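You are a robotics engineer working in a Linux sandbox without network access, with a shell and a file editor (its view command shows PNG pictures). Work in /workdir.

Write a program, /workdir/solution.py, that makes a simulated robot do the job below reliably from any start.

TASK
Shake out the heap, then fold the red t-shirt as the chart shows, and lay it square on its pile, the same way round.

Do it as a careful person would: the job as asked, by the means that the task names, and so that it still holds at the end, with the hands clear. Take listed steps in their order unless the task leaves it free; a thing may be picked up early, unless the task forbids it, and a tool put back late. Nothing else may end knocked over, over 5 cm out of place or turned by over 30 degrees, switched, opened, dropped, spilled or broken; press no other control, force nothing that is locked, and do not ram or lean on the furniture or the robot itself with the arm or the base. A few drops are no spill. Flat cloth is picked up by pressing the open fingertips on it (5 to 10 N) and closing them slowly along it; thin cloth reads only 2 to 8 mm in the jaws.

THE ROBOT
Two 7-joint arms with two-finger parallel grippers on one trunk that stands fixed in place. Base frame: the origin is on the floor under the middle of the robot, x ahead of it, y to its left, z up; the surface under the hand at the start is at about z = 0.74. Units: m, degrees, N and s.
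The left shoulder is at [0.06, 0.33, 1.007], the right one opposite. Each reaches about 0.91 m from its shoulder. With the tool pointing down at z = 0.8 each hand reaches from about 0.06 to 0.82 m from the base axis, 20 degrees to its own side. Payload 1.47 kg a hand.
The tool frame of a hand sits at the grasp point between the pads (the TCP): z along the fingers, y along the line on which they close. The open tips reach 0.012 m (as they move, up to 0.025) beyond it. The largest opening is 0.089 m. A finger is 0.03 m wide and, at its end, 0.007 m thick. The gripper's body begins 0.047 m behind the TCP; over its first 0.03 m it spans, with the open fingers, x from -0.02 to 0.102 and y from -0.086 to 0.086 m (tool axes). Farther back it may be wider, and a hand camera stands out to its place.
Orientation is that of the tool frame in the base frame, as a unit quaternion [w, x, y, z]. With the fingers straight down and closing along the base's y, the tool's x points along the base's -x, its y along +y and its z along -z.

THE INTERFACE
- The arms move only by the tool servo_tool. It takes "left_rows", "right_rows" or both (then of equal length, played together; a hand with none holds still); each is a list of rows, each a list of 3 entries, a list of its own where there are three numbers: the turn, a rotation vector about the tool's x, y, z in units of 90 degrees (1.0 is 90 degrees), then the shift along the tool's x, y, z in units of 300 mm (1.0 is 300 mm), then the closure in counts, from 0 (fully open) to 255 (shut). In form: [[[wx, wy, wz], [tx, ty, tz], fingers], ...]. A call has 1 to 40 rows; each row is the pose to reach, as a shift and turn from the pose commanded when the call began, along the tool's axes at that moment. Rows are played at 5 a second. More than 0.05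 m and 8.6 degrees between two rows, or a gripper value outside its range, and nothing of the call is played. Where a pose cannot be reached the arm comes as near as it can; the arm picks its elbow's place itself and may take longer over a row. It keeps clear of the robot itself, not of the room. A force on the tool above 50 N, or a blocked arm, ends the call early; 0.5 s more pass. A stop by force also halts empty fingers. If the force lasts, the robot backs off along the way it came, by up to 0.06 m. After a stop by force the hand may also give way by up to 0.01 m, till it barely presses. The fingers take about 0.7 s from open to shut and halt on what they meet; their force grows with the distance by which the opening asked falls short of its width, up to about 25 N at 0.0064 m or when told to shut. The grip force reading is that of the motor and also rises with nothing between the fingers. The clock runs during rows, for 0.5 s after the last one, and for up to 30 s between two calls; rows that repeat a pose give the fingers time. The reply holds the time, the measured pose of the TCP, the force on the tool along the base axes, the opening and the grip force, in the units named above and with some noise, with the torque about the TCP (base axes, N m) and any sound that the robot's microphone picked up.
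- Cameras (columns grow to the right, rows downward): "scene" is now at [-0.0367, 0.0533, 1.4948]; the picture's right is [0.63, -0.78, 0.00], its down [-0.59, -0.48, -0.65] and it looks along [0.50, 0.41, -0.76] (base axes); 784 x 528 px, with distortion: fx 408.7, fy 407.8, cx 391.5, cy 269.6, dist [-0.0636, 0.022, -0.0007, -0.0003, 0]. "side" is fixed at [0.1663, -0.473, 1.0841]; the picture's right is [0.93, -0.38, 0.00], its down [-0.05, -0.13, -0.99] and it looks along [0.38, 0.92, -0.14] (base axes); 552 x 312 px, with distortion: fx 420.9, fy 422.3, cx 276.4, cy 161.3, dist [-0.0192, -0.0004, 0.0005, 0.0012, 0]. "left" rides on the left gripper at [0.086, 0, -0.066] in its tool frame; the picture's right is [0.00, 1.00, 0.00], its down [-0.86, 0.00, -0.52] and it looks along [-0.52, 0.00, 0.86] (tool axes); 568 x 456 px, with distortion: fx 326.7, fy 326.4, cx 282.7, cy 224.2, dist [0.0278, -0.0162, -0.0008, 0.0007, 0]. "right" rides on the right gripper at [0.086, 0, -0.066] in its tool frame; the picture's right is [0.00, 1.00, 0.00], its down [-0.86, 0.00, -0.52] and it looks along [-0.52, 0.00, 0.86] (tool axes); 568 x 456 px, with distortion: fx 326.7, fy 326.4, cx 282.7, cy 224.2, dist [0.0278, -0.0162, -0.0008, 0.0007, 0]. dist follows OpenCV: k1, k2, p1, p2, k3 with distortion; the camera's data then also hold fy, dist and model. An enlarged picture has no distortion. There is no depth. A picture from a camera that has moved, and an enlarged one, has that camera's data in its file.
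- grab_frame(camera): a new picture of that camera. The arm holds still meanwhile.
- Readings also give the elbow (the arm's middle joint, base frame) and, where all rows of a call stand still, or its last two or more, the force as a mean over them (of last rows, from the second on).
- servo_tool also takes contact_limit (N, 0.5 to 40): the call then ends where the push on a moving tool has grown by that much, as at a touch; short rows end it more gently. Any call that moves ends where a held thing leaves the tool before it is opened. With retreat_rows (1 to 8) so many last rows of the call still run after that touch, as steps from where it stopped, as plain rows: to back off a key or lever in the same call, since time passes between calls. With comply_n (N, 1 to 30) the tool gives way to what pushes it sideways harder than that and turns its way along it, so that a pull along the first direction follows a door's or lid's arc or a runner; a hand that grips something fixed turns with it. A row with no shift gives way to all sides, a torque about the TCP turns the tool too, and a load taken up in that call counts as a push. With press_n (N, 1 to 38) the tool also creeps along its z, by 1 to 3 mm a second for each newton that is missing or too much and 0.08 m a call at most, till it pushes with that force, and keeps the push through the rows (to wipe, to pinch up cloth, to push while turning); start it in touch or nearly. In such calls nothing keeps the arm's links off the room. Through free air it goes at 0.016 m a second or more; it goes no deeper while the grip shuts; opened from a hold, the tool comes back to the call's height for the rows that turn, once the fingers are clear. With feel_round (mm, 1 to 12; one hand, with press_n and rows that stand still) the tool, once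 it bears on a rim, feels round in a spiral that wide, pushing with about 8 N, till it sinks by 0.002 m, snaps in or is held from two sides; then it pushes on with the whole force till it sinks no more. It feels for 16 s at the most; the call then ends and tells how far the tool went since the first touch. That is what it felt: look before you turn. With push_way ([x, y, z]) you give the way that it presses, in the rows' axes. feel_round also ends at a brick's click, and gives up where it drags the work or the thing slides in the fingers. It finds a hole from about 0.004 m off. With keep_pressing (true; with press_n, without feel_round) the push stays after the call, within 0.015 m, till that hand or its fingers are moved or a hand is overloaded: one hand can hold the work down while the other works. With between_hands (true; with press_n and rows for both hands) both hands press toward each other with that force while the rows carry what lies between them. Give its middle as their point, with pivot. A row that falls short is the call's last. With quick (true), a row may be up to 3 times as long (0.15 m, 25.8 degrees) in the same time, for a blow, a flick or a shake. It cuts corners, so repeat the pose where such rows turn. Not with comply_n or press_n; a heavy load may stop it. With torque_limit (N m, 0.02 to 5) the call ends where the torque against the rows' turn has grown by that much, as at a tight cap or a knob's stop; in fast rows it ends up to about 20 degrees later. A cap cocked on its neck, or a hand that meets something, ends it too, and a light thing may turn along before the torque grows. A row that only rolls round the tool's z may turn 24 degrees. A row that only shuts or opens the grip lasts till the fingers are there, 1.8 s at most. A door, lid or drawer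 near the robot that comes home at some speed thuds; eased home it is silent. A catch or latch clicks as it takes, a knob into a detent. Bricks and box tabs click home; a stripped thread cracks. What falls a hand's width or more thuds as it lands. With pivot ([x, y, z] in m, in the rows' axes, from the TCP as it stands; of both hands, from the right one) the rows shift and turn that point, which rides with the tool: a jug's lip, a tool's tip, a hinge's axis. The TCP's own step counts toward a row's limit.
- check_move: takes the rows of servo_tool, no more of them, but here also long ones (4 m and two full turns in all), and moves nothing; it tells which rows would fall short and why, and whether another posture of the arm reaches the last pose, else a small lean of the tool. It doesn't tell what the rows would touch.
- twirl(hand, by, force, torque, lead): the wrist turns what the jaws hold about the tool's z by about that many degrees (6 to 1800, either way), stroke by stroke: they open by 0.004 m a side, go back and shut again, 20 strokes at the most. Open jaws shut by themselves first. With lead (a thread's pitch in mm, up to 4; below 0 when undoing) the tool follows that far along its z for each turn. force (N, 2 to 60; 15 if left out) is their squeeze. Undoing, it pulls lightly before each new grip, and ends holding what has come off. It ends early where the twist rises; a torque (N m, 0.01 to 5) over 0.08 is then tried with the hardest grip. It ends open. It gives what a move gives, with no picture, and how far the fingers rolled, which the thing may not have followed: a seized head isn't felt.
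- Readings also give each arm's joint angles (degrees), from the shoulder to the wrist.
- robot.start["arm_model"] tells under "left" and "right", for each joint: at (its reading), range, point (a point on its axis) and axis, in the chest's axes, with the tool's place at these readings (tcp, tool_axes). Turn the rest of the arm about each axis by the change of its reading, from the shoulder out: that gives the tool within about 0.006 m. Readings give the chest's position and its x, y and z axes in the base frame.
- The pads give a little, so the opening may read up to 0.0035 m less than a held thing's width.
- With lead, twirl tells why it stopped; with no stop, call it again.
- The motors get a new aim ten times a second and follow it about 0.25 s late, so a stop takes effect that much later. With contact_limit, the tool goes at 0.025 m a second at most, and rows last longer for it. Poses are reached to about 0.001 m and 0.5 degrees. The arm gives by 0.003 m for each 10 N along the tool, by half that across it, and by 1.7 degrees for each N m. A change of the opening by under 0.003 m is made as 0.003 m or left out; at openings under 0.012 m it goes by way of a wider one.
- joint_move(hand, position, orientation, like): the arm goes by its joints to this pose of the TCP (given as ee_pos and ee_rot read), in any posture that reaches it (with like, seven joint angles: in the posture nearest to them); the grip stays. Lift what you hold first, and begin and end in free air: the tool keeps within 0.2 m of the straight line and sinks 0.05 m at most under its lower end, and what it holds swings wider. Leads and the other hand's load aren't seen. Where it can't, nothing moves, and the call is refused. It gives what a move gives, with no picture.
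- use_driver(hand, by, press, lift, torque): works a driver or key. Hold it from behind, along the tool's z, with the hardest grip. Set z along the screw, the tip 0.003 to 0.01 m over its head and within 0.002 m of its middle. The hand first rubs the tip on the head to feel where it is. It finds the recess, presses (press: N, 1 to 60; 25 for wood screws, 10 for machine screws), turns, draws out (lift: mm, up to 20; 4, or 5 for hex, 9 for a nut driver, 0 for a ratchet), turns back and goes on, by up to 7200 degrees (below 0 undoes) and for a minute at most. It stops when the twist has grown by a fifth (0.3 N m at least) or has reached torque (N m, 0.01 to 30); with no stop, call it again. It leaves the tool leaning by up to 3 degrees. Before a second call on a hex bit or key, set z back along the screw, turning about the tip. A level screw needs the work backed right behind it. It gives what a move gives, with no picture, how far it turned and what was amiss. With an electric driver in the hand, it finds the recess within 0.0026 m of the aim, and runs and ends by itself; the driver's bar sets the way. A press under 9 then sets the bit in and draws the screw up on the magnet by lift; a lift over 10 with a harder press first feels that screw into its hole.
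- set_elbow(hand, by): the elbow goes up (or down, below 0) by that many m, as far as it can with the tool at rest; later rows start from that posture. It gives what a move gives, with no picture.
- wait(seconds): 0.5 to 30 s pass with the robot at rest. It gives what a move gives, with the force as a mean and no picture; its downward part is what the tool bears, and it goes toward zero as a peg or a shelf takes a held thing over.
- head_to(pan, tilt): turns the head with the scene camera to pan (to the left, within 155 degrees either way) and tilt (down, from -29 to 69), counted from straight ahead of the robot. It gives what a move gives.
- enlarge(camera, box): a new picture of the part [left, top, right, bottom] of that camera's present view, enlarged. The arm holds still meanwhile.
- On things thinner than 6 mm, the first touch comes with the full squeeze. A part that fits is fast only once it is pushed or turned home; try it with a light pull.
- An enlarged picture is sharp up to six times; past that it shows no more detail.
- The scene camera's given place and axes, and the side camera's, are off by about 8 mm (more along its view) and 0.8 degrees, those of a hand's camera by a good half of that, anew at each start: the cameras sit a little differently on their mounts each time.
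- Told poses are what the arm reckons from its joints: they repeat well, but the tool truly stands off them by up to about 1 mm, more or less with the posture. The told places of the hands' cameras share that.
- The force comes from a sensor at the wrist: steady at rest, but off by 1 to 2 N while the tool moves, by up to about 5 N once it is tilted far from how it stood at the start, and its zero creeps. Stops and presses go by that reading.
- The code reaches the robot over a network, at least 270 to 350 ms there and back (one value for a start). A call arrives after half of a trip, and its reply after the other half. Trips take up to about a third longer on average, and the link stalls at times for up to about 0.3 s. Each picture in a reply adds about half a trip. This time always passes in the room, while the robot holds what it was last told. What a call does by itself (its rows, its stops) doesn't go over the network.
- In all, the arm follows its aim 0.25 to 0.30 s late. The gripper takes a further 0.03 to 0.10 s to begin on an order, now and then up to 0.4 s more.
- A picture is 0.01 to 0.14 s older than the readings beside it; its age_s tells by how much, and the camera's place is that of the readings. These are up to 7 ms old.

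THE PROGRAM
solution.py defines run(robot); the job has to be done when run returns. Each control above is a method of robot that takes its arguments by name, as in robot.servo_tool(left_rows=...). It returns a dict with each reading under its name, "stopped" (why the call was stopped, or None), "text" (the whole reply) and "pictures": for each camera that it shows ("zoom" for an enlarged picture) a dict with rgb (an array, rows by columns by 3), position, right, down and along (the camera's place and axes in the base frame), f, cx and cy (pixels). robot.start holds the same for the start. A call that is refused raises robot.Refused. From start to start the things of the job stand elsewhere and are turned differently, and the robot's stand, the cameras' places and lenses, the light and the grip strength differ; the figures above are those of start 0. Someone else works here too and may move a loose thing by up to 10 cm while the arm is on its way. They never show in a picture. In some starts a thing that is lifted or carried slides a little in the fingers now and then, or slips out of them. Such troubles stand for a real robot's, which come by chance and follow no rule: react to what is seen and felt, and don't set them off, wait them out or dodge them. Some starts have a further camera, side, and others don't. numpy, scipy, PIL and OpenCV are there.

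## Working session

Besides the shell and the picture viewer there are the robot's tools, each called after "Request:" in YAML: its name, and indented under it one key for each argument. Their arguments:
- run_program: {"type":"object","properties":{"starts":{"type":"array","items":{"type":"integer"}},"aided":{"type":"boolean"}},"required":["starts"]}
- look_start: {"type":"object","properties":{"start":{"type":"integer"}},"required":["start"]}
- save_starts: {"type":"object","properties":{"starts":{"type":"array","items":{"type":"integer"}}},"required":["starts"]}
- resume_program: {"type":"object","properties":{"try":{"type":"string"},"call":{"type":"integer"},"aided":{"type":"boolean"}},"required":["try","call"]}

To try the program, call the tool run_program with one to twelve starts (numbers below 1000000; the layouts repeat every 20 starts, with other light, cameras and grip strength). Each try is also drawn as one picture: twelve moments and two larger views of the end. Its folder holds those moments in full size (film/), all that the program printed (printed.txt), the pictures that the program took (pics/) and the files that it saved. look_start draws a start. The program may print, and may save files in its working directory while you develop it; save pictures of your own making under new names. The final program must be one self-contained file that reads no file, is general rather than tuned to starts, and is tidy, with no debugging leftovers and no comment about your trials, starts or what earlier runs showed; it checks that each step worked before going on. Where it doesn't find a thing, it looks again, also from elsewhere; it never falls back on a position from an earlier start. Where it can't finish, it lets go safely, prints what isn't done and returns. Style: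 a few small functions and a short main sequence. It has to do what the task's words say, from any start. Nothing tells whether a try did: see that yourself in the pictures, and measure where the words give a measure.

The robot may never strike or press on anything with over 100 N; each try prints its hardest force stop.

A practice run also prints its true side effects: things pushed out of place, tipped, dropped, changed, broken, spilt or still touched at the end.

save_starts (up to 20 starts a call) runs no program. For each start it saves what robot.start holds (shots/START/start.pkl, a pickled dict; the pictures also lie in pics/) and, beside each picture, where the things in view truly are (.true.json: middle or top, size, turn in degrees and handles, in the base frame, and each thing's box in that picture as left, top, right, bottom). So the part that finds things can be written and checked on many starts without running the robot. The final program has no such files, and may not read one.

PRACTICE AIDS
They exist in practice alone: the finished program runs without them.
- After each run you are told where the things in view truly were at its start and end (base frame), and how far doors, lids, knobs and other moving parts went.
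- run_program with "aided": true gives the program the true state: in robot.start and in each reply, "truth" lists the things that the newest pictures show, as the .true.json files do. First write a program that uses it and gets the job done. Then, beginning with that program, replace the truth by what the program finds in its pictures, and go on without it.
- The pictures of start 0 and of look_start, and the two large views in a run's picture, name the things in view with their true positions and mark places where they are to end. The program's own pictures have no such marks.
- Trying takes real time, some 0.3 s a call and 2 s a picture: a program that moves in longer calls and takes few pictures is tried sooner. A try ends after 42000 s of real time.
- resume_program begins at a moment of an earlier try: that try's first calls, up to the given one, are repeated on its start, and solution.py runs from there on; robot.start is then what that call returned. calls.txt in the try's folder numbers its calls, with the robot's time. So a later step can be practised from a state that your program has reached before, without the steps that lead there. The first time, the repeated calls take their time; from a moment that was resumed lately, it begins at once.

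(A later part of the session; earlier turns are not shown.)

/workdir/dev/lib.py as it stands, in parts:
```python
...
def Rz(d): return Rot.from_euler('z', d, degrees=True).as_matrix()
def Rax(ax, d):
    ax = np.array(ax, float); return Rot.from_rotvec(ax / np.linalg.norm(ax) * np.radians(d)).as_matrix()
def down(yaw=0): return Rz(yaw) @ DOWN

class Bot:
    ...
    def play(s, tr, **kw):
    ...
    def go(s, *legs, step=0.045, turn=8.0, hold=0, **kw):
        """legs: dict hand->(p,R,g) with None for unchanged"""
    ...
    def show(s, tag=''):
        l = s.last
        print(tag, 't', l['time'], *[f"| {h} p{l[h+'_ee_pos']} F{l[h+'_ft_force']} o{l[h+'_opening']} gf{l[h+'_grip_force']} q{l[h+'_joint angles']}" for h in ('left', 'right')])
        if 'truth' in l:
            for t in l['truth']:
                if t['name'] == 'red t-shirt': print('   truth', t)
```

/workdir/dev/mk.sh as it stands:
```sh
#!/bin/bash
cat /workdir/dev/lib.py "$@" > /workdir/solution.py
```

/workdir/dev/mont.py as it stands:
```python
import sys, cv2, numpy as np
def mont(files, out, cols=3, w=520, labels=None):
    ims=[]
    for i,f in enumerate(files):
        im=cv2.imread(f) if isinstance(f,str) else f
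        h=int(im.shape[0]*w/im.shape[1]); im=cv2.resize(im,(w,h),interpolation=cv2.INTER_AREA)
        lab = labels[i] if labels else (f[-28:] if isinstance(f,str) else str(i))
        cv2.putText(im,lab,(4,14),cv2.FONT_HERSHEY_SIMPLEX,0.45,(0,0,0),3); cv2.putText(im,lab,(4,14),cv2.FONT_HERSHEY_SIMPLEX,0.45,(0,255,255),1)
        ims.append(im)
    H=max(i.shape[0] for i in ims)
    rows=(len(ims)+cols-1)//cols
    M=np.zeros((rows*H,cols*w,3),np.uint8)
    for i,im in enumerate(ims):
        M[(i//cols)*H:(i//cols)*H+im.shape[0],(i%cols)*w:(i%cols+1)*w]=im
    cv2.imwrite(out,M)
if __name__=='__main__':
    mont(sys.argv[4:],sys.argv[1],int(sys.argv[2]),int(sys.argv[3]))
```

View /workdir/dev/m1.png

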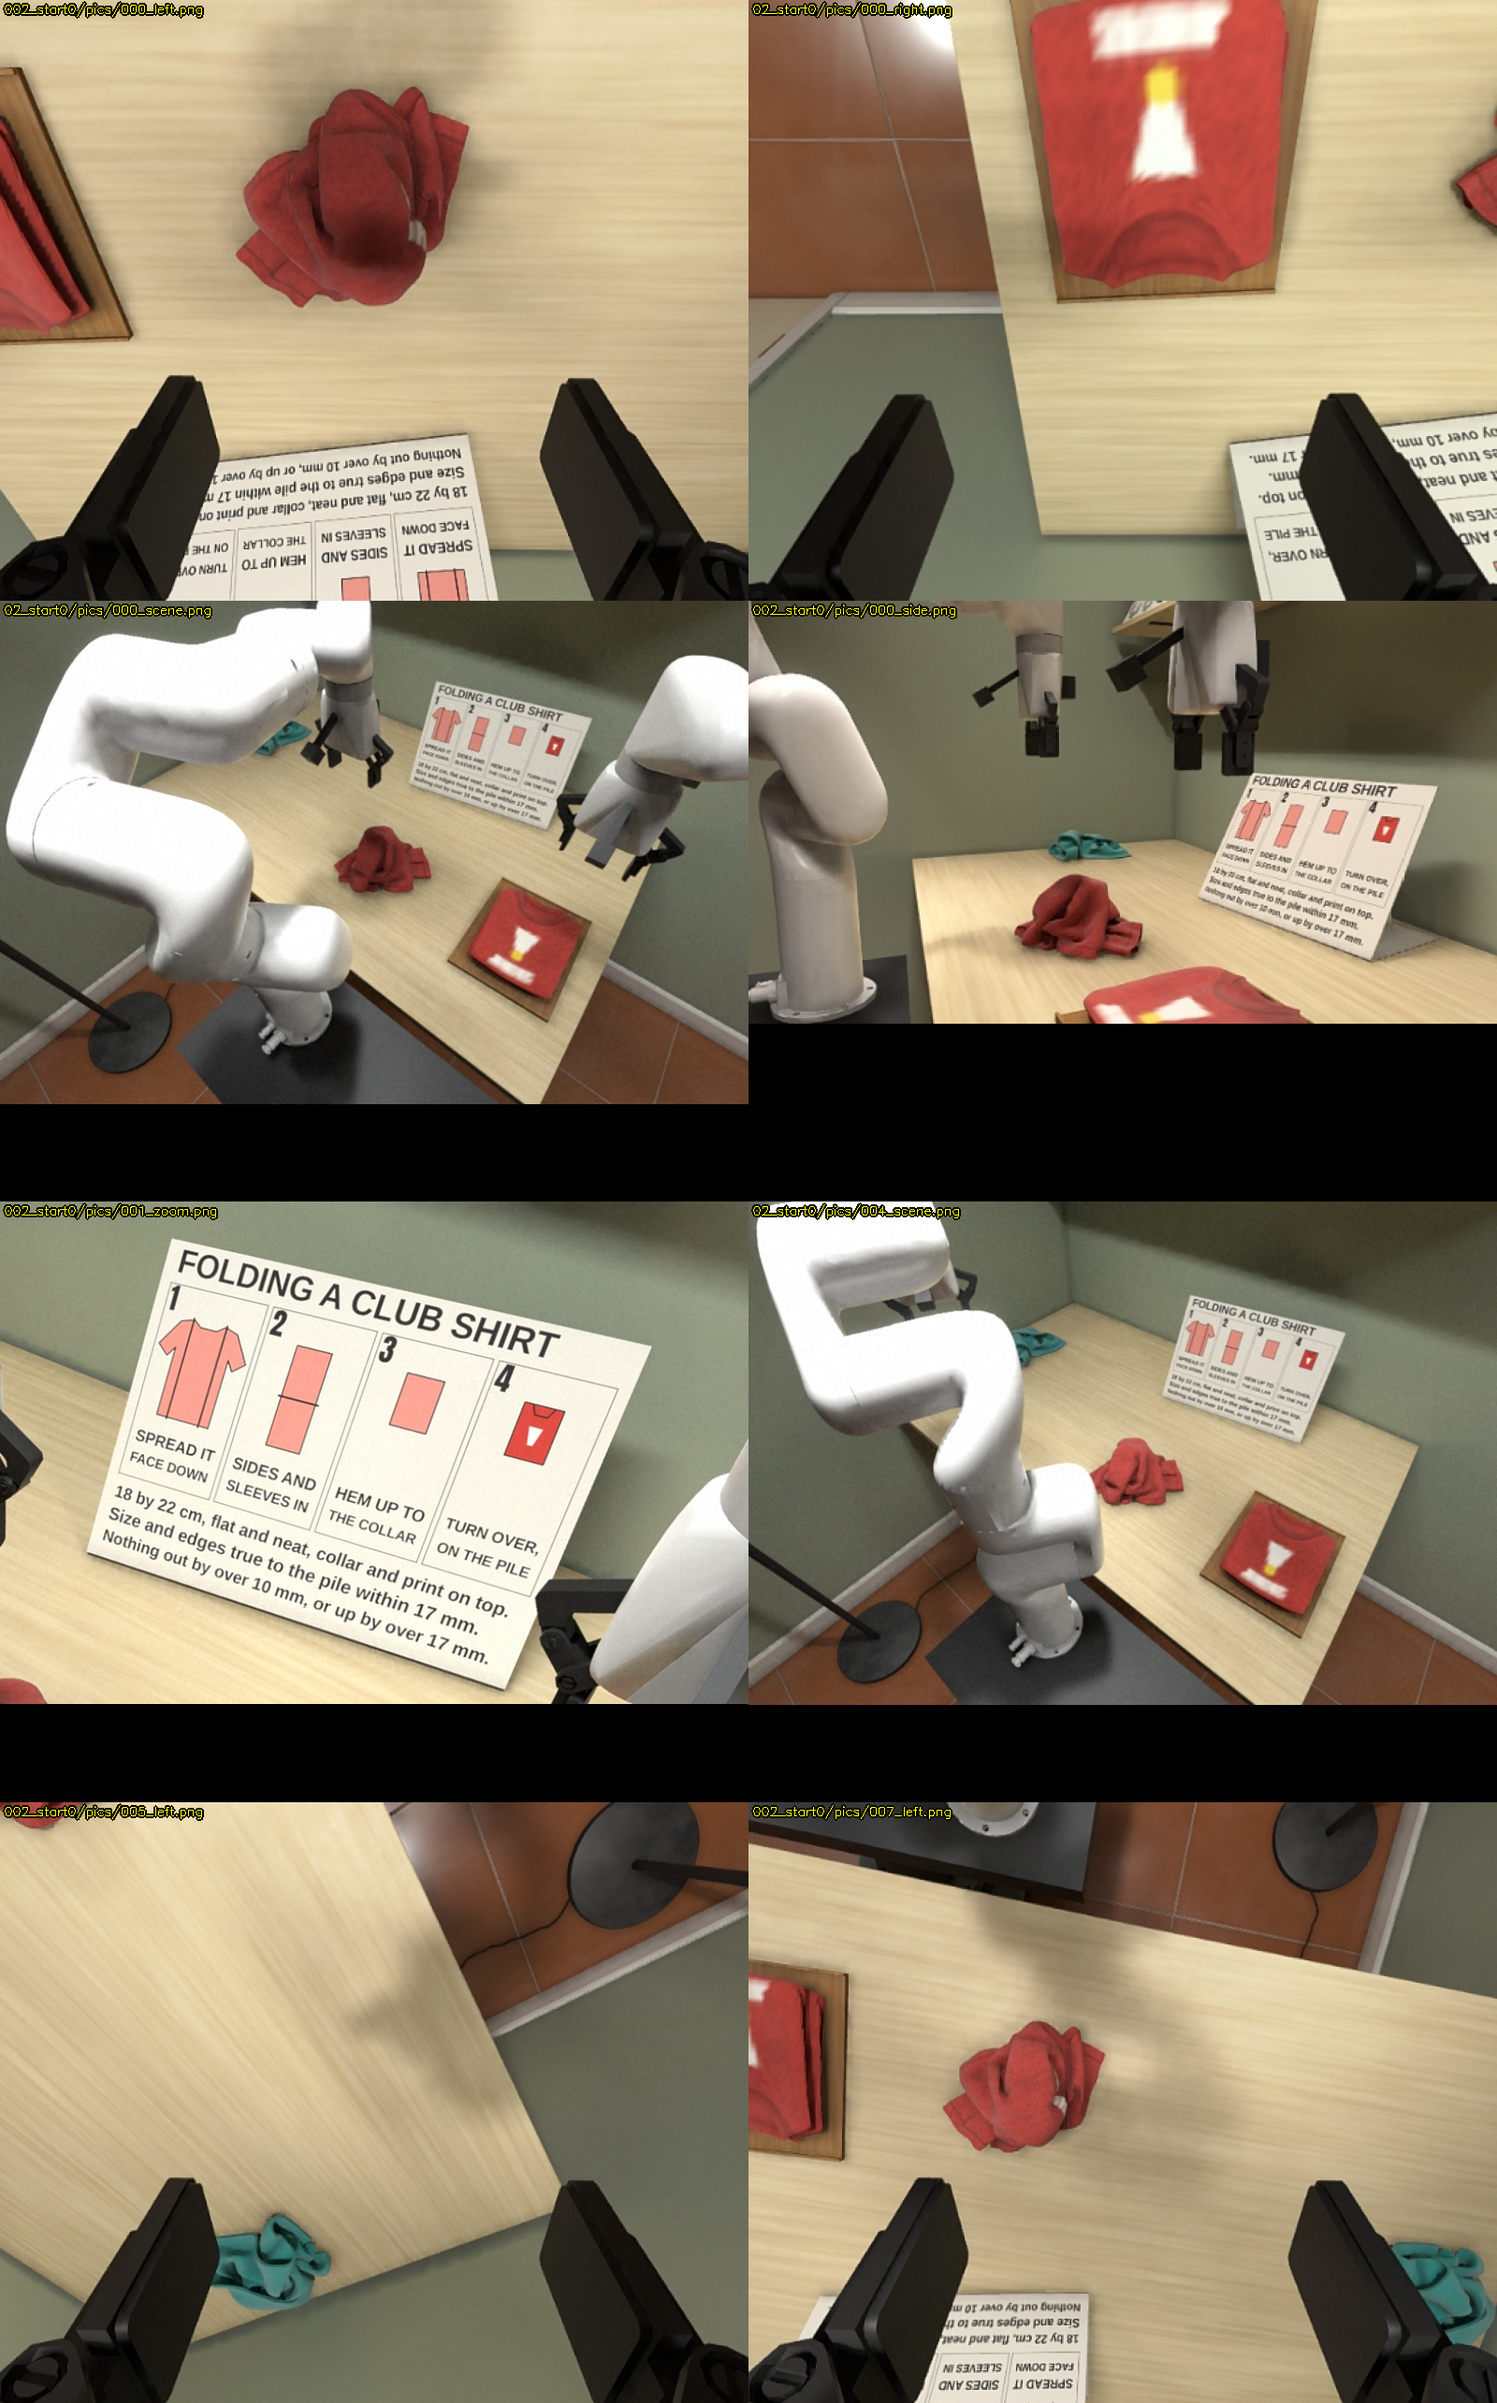

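View /workdir/runs/002_start0/film.png

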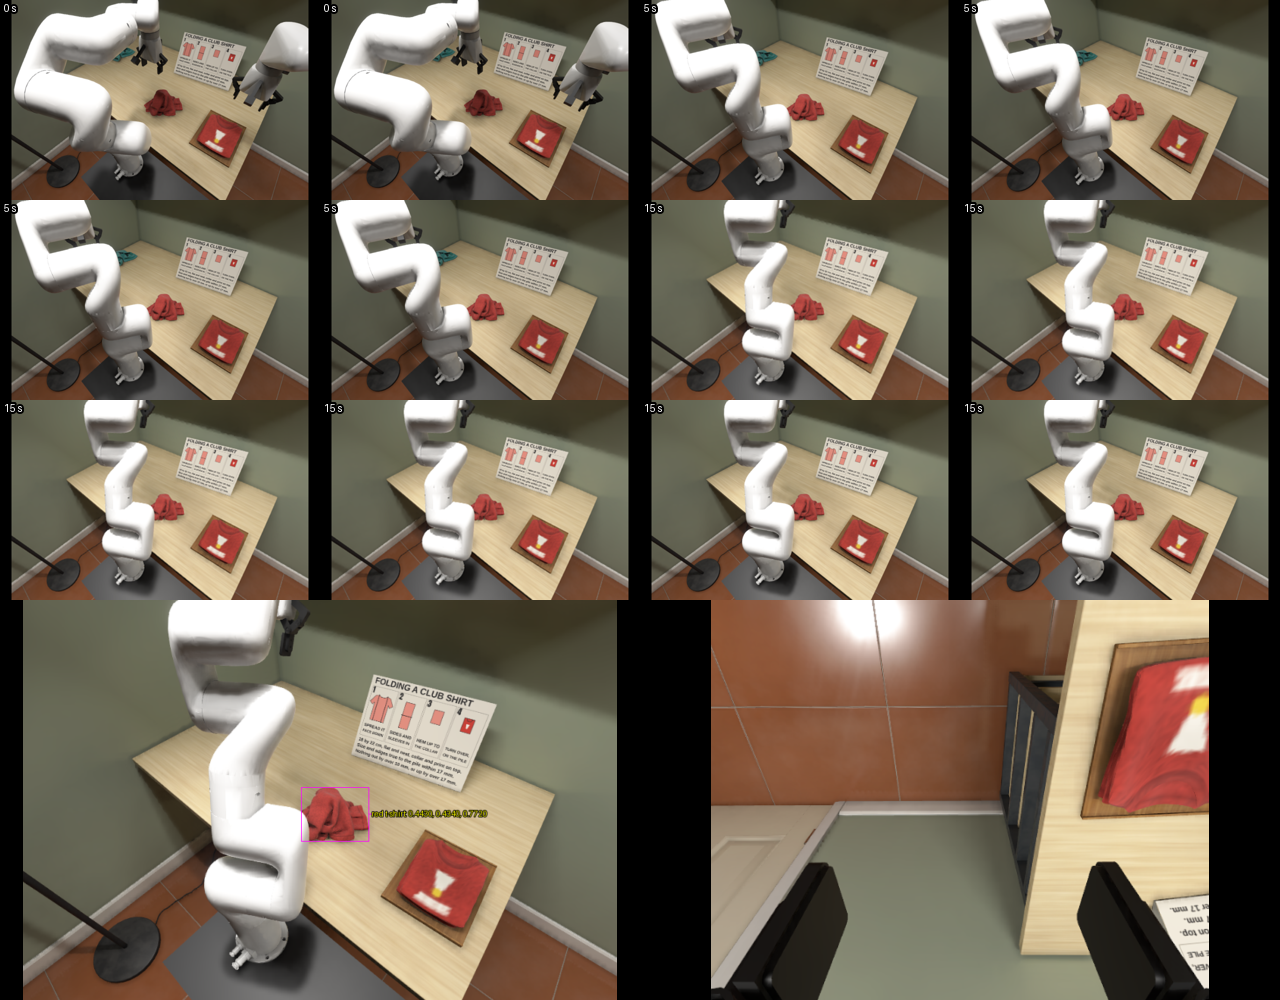

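```bash
cd /workdir; cat > dev/vis.py <<'E'
import numpy as np, cv2, json
def load(path):
    p=json.load(open(path.replace('.png','.json')))
    for k in ('position','right','down','along','dist'):
        if k in p: p[k]=np.array(p[k],float)
    p['rgb']=cv2.imread(path)[:,:,::-1].copy(); return p
def project(p,X):
    X=np.asarray(X,float); d=X-p['position']
    z=d@p['along']; zz=np.where(z>1e-3,z,1e-3); x=d@p['right']/zz; y=d@p['down']/zz
    k1,k2,p1,p2,k3=p.get('dist',np.zeros(5))
    r2=x*x+y*y; s=1+k1*r2+k2*r2*r2+k3*r2**3
    xd=x*s+2*p1*x*y+p2*(r2+2*x*x); yd=y*s+p1*(r2+2*y*y)+2*p2*x*y
    uv=np.stack([p['f']*xd+p['cx'],p.get('fy',p['f'])*yd+p['cy']],-1)
    uv[(z<1e-3)|(r2>2.5)]=-1e4
    return uv
def ray(p,uv):
    uv=np.asarray(uv,float); K=np.array([[p['f'],0,p['cx']],[0,p.get('fy',p['f']),p['cy']],[0,0,1]])
    n=cv2.undistortPoints(uv.reshape(-1,1,2),K,np.asarray(p.get('dist',np.zeros(5)),float)).reshape(uv.shape)
    return n[...,:1]*p['right']+n[...,1:]*p['down']+p['along']
def onplane(p,uv,z=0.74):
    d=ray(p,uv); return p['position']+d*((z-p['position'][2])/d[...,2:])
def ortho(p,x0=0.1,x1=1.0,y0=-0.2,y1=1.2,res=0.002,z=0.74):
    xs=np.arange(x1,x0,-res); ys=np.arange(y1,y0,-res)
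    X=np.stack(list(np.meshgrid(xs,ys,indexing='ij'))+[np.full((len(xs),len(ys)),z)],-1)
    uv=project(p,X).astype(np.float32)
    return cv2.remap(p['rgb'],uv[...,0],uv[...,1],cv2.INTER_LINEAR)
def grid(im,x0=0.1,x1=1.0,y0=-0.2,y1=1.2,res=0.002,st=0.1):
    im=im.copy()
    for x in np.arange(np.ceil(x0/st)*st,x1,st):
        r=int(round((x1-x)/res)); im[max(r,0):r+1,::4]=(0,0,255); cv2.putText(im,'%.2f'%x,(2,r-2),0,0.35,(0,0,255),1)
    for y in np.arange(np.ceil(y0/st)*st,y1,st):
        c=int(round((y1-y)/res)); im[::4,max(c,0):c+1]=(0,0,255); cv2.putText(im,'%.2f'%y,(c+2,10),0,0.35,(0,0,255),1)
    return im
E
cat > dev/kin.py <<'E'
import numpy as np, pickle
from scipy.spatial.transform import Rotation as Rot
from scipy.optimize import least_squares
S=pickle.load(open('/workdir/shots/0/start.pkl','rb')); AM=S['arm_model']; CH=np.array([0,0,1.007])
def rod(a,t):
    K=np.array([[0,-a[2],a[1]],[a[2],0,-a[0]],[-a[1],a[0],0]]); return np.eye(3)+np.sin(t)*K+(1-np.cos(t))*K@K
def fk(h,q,full=False):
    m=AM[h]; R=np.eye(3); t=np.zeros(3); pts=[];axs=[]
    for i in range(7):
        a=np.array(m['axis'][i]); a/=np.linalg.norm(a); p=np.array(m['point'][i])
        pts.append(R@p+t+CH); axs.append(R@a)
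        Ri=rod(a,np.radians(q[i]-m['at'][i])); t=R@(p-Ri@p)+t; R=R@Ri
    P=R@np.array(m['tcp'])+t+CH; RR=R@np.array(m['tool_axes']).T
    return (P,RR,np.array(pts),np.array(axs)) if full else (P,RR)
def ik(h,p,R,q0=None,it=80):
    m=AM[h]; q=np.array(m['at'] if q0 is None else q0,float); rg=np.array(m['range'])
    for _ in range(it):
        P,RR,pts,axs=fk(h,q,True)
        e=np.r_[p-P,0.3*Rot.from_matrix(R@RR.T).as_rotvec()]
        if np.linalg.norm(e)<2e-4: break
        J=np.r_[np.cross(axs,P-pts).T,0.3*axs.T]
        dq=J.T@np.linalg.solve(J@J.T+1e-3*np.eye(6),e); dq*=min(1,0.3/np.abs(dq).max())
        q=np.clip(q+np.degrees(dq),rg[:,0],rg[:,1])
    return q,np.linalg.norm(e)
E
cat > dev/t.py <<'E'
import sys; sys.path.insert(0,'/workdir/dev')
from vis import *; from kin import *; from lib import *
ims=[grid(ortho(load('runs/002_start0/pics/'+f))) for f in ('004_scene.png','007_left.png')]
cv2.imwrite('dev/m1.png',np.hstack(ims)[:,:,::-1])
for z in (0.75,0.9,1.05,1.2,1.3):
  for tilt in (0,15,30,45,60,75,90):
    lo=0.3
    q=None
    for r in np.arange(0.5,1.0,0.005):
        az=60; d=np.array([np.cos(np.radians(az)),np.sin(np.radians(az)),0])
        R=Rz(az)@Rax([0,1,0],-tilt)@down(0)
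        q,e=ik('right',np.array([0.06,-0.33,z])+r*d,R,q)
        if e>1e-3: break
        lo=r
    print(z,tilt,round(lo,3),end=' | ')
  print()
E
python3 dev/t.py
```

```text
0.75 0 0.72 | 0.75 15 0.78 | 0.75 30 0.83 | 0.75 45 0.86 | 0.75 60 0.865 | 0.75 75 0.85 | 0.75 90 0.3 | 
0.9 0 0.3 | 0.9 15 0.3 | 0.9 30 0.3 | 0.9 45 0.3 | 0.9 60 0.3 | 0.9 75 0.895 | 0.9 90 0.3 | 
1.05 0 0.3 | 1.05 15 0.3 | 1.05 30 0.545 | 1.05 45 0.585 | 1.05 60 0.585 | 1.05 75 0.515 | 1.05 90 0.3 | 
1.2 0 0.3 | 1.2 15 0.3 | 1.2 30 0.3 | 1.2 45 0.595 | 1.2 60 0.63 | 1.2 75 0.63 | 1.2 90 0.575 | 
1.3 0 0.3 | 1.3 15 0.3 | 1.3 30 0.3 | 1.3 45 0.57 | 1.3 60 0.62 | 1.3 75 0.645 | 1.3 90 0.62 | 
```

View /workdir/dev/m1.png

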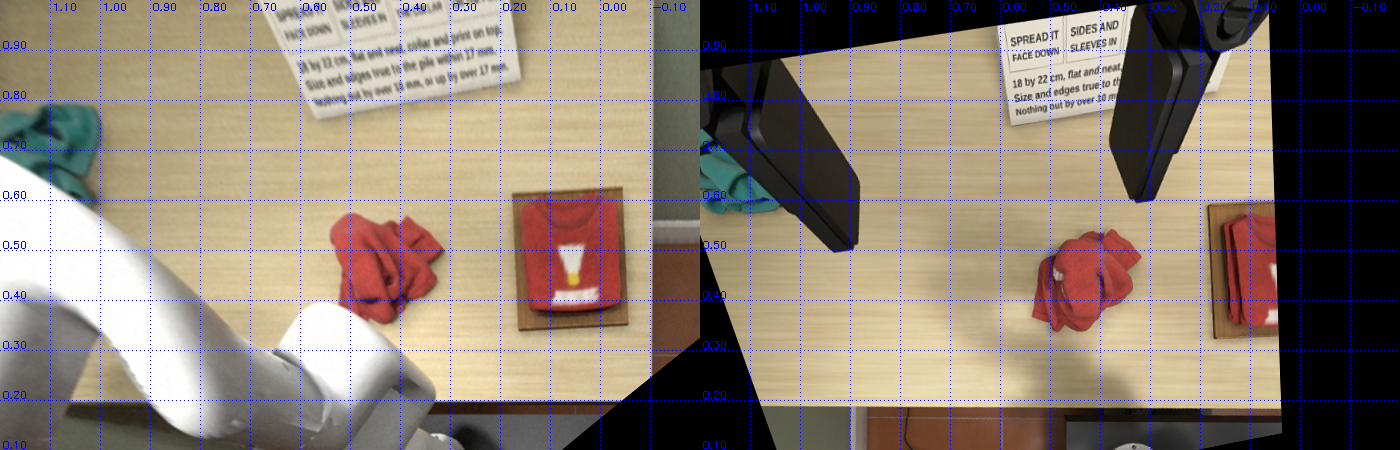

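```bash
cd /workdir; cat >> dev/lib.py <<'E'
import time
def shirt(r):
    return next((t for t in r.get('truth', []) if t['name'] == 'red t-shirt'), None)
def look_R(cam_pos, target, up=(0,0,1)):
    """tool pose for a hand camera at cam_pos looking at target with camera 'up' side = tool +x"""
    al = np.array(target, float) - cam_pos; al /= np.linalg.norm(al)
    dn = -np.array(up, float); dn -= al * (dn @ al); dn /= np.linalg.norm(dn)
    rt = np.cross(dn, al)
    C = np.array([[0, 1, 0], [-0.856, 0, -0.517], [-0.517, 0, 0.856]])
    R = np.array([rt, dn, al]).T @ C
    R = Rot.from_matrix(R).as_matrix()
    return np.array(cam_pos) - R @ [0.086, 0, -0.066], R
E
cat > dev/e2.py <<'E'
def run(robot):
    b = Bot(robot); t0=time.time()
    b.go({'left':([0.49,0.36,0.85],down(0),60), 'right':([0.4,-0.1,1.05],down(0))})
    robot.grab_frame(camera='left')
    b.go({'left':([0.485,0.35,0.77],down(0),100)})
    b.go({'left':([0.485,0.35,0.735],)},contact_limit=4); b.show('touch')
    b.go({'left':(None,None,255),'n':8},press_n=7,hold=2); b.show('pinch')
    robot.grab_frame(camera='left')
    b.g['left']=255
    b.go({'left':([0.45,0.33,0.85],)},step=0.02); b.show('lift'); print(time.time()-t0)
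    robot.grab_frame(camera='scene'); robot.grab_frame(camera='side')
    p,R=look_R(np.array([0.42,-0.17,1.1]),[0.45,0.33,1.0])
    b.go({'left':([0.45,0.33,1.30],Rax([0,1,0],-45)@down(0))}); b.show('up'); print(time.time()-t0)
    robot.grab_frame(camera='scene'); robot.grab_frame(camera='side')
    r=robot.head_to(pan=35,tilt=38)
    b.last=robot.grab_frame(camera='scene'); b.show()
    print(robot.enlarge(camera='scene',box=[240,100,540,400])['pictures']['zoom']['rgb'].shape)
    P=b.p['left'].copy(); R0=b.R['left']
    b.play({'left':[(P+np.array([0,0,dz]),R0,255) for dz in (-0.1,0,-0.1,0,-0.1,0,0)]},quick=True); b.show('shake'); print(time.time()-t0)
    b.last=robot.grab_frame(camera='scene'); robot.grab_frame(camera='side'); b.show()
E
dev/mk.sh dev/e2.py
```

```text
(no output)
```

Request:
run_program:
  starts: [0]
  aided: true

```text
start 0: the program crashed; ended at 24 s after 14 calls; force stops 0; side effects: club shirt is still touched; picture: runs/003_start0/film.png
truly, at the start (base frame, m): red t-shirt middle [0.443, 0.434, 0.772], its own corners (two of the hem, then the upper outer ends) [[0.364, 0.43, 0.741], [0.436, 0.439, 0.741], [0.492, 0.336, 0.741], [0.388, 0.511, 0.741]], the middle of its top edge [0.527, 0.412, 0.745], 20% lying open; folded red t-shirt middle [0.465, 0.06, 0.779], turned -86.0 degrees; folded red t-shirt middle [0.477, 0.066, 0.758], turned -89.0 degrees; shirt board middle [0.47, 0.065, 0.746], turned -87.0 degrees
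truly, at the end (base frame, m): red t-shirt middle [0.482, 0.341, 1.06], its own corners (two of the hem, then the upper outer ends) [[0.425, 0.323, 0.852], [0.463, 0.297, 1.006], [0.481, 0.33, 1.279], [0.528, 0.331, 0.856]], the middle of its top edge [0.42, 0.328, 1.065], 10% lying open; folded red t-shirt middle [0.465, 0.06, 0.779], turned -86.0 degrees; folded red t-shirt middle [0.477, 0.066, 0.758], turned -89.0 degrees; shirt board middle [0.47, 0.065, 0.746], turned -87.0 degrees
e': 'red t-shirt', 'centre': [0.447, 0.418, 0.766], 'corners': [[0.342, 0.485, 0.744], [0.42, 0.317, 0.748], [0.546, 0.37, 0.742], [0.466, 0.519, 0.746]], 'top_z': 0.836, 'own_corners': [[0.364, 0.429, 0.742], [0.442, 0.422, 0.741], [0.495, 0.347, 0.741], [0.388, 0.511, 0.741]], 'lies_open': 0.21, 'neck': [0.533, 0.402, 0.744]}
lift t 17.2 | left p[0.449, 0.3291, 0.8475] F[0.2, -0.3, 0.2] o0.0059 gf5.3 q[108.7, 13.4, -108.1, 143.1, 18.7, 42.4, 166.1] | right p[0.3997, -0.0995, 1.0502] F[0.1, 0.2, 0.1] o0.0889 gf0.1 q[29.0, -13.4, 4.6, 117.3, 1.1, 76.1, -146.8]
   truth {'name': 'red t-shirt', 'centre': [0.436, 0.413, 0.777], 'corners': [[0.342, 0.485, 0.744], [0.401, 0.315, 0.744], [0.552, 0.371, 0.742], [0.466, 0.519, 0.746]], 'top_z': 0.852, 'own_corners': [[0.364, 0.429, 0.741], [0.443, 0.416, 0.741], [0.458, 0.326, 0.814], [0.388, 0.511, 0.741]], 'lies_open': 0.22, 'neck': [0.532, 0.402, 0.744]}
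530.7875366210938
  short left 0.005 time: 21.1|left_ee_pos: [0.4508, 0.3334, 1.2964]|left_ee_rot: [0.381, -0.002, 0.925, -0.004]|left_ft_force: [-0.7, 1.0, -0.6]|left_torque: [-0.13, -0.07, -0.09]|left_opening: 0.0059|left_grip_force: 5.0|left_joint angles: [131.8, 47.3, -158.2, 115.2, 37.4, 69.2, 152.5]|left_elbow: [-0.047, 0.181, 1.
up t 21.1 | left p[0.4508, 0.3334, 1.2964] F[-0.7, 1.0, -0.6] o0.0059 gf5.0 q[131.8, 47.3, -158.2, 115.2, 37.4, 69.2, 152.5] | right p[0.3998, -0.0996, 1.0502] F[0.0, 0.0, 0.2] o0.0889 gf0.1 q[29.0, -13.4, 4.6, 117.3, 1.1, 76.0, -146.8]
   truth {'name': 'red t-shirt', 'centre': [0.481, 0.35, 1.06], 'corners': [[0.397, 0.361, 1.115], [0.45, 0.3, 0.97], [0.554, 0.404, 0.9], [0.511, 0.434, 0.95]], 'top_z': 1.31, 'own_corners': [[0.421, 0.377, 0.854], [0.444, 0.319, 1.005], [0.481, 0.33, 1.278], [0.514, 0.333, 0.855]], 'lies_open': 0.09, 'neck': [0.416, 0.358, 1.068]}
649.0258641242981
Traceback (most recent call last):
  File "solution.py", line 92, in run
    b.last=robot.grab_frame(camera='scene'); b.show()
                                             ~~~~~~^^
  File "solution.py", line 61, in show
    print(tag, 't', l['time'], *[f"| {h} p{l[h+'_ee_pos']} F{l[h+'_ft_force']} o{l[h+'_opening']} gf{l[h+'_grip_force']} q{l[h+'_joint angles']}" for h in ('left', 'right')])
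                    ~^^^^^^^^
KeyError: 'time'
```

```bash
cd /workdir; R=runs/003_start0; cat $R/calls.txt; cut -c1-330 $R/printed.txt | head -20; ls $R/pics; python3 dev/mont.py dev/m1.png 3 560 $(ls $R/pics/*.png | grep -v 000_)
```

```text
1 2.4 s servo_tool
2 2.7 s grab_frame
3 4.3 s servo_tool
4 5.6 s servo_tool
5 14.7 s servo_tool
6 15.0 s grab_frame
7 17.2 s servo_tool
8 17.5 s grab_frame
9 18.0 s grab_frame
10 21.1 s servo_tool
11 21.5 s grab_frame
12 22.0 s grab_frame
13 23.6 s head_to
14 23.9 s grab_frame
  stopped: stopped in row 1 (left hand): the force on the tool changed by as much as was asked; the commanded pose now lies on the row's line, as far along as the tool got
touch t 5.6 | left p[0.4857, 0.35, 0.7692] F[0.7, -0.4, 2.5] o0.0538 gf0.7 q[5.1, 13.5, -7.5, 138.1, 3.6, 28.6, 174.4] | right p[0.3997, -0.0996, 1.0503] F[-0.3, 0.0, 0.0] o0.0889 gf0.1 q[29.0, -13.4, 4.6, 117.3, 1.1, 76.1, -146.8]
   truth {'name': 'red t-shirt', 'centre': [0.445, 0.429, 0.767], 'corners': [[0.342, 0.485, 0.744], [0.489, 0.318, 0.743], [0.544, 0.392, 0.742], [0.372, 0.534, 0.744]], 'top_z': 0.839, 'own_corners': [[0.364, 0.43, 0.741], [0.437, 0.436, 0.741], [0.492, 0.336, 0.741], [0.388, 0.511, 0.741]], 'lies_open': 0.2, 'neck': [0.529, 0
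pinch t 14.7 | left p[0.4862, 0.3515, 0.7705] F[-0.1, 1.9, 6.9] o0.0062 gf6.1 q[5.5, 13.2, -7.9, 138.3, 3.1, 28.4, 175.2] | right p[0.3996, -0.0997, 1.0503] F[-0.2, -0.1, 0.2] o0.0889 gf0.0 q[29.0, -13.4, 4.6, 117.3, 1.1, 76.0, -146.8]
   truth {'name': 'red t-shirt', 'centre': [0.447, 0.418, 0.766], 'corners': [[0.342, 0.485, 0.744], [0.42, 0.317, 0.748], [0.546, 0.37, 0.742], [0.466, 0.519, 0.746]], 'top_z': 0.836, 'own_corners': [[0.364, 0.429, 0.742], [0.442, 0.422, 0.741], [0.495, 0.347, 0.741], [0.388, 0.511, 0.741]], 'lies_open': 0.21, 'neck': [0.533, 0
lift t 17.2 | left p[0.449, 0.3291, 0.8475] F[0.2, -0.3, 0.2] o0.0059 gf5.3 q[108.7, 13.4, -108.1, 143.1, 18.7, 42.4, 166.1] | right p[0.3997, -0.0995, 1.0502] F[0.1, 0.2, 0.1] o0.0889 gf0.1 q[29.0, -13.4, 4.6, 117.3, 1.1, 76.1, -146.8]
   truth {'name': 'red t-shirt', 'centre': [0.436, 0.413, 0.777], 'corners': [[0.342, 0.485, 0.744], [0.401, 0.315, 0.744], [0.552, 0.371, 0.742], [0.466, 0.519, 0.746]], 'top_z': 0.852, 'own_corners': [[0.364, 0.429, 0.741], [0.443, 0.416, 0.741], [0.458, 0.326, 0.814], [0.388, 0.511, 0.741]], 'lies_open': 0.22, 'neck': [0.532,
530.7875366210938
  short left 0.005 time: 21.1|left_ee_pos: [0.4508, 0.3334, 1.2964]|left_ee_rot: [0.381, -0.002, 0.925, -0.004]|left_ft_force: [-0.7, 1.0, -0.6]|left_torque: [-0.13, -0.07, -0.09]|left_opening: 0.0059|left_grip_force: 5.0|left_joint angles: [131.8, 47.3, -158.2, 115.2, 37.4, 69.2, 152.5]|left_elbow: [-0.047, 0.181, 1.
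up t 21.1 | left p[0.4508, 0.3334, 1.2964] F[-0.7, 1.0, -0.6] o0.0059 gf5.0 q[131.8, 47.3, -158.2, 115.2, 37.4, 69.2, 152.5] | right p[0.3998, -0.0996, 1.0502] F[0.0, 0.0, 0.2] o0.0889 gf0.1 q[29.0, -13.4, 4.6, 117.3, 1.1, 76.0, -146.8]
   truth {'name': 'red t-shirt', 'centre': [0.481, 0.35, 1.06], 'corners': [[0.397, 0.361, 1.115], [0.45, 0.3, 0.97], [0.554, 0.404, 0.9], [0.511, 0.434, 0.95]], 'top_z': 1.31, 'own_corners': [[0.421, 0.377, 0.854], [0.444, 0.319, 1.005], [0.481, 0.33, 1.278], [0.514, 0.333, 0.855]], 'lies_open': 0.09, 'neck': [0.416, 0.358, 1.0
649.0258641242981
Traceback (most recent call last):
  File "solution.py", line 92, in run
    b.last=robot.grab_frame(camera='scene'); b.show()
                                             ~~~~~~^^
000_left.json
000_left.png
000_right.json
000_right.png
000_scene.json
000_scene.png
000_side.json
000_side.png
002_left.json
002_left.png
008_left.json
008_left.png
010_scene.json
010_scene.png
011_side.json
011_side.png
013_scene.json
013_scene.png
014_side.json
014_side.png
016_scene.json
016_scene.png
```

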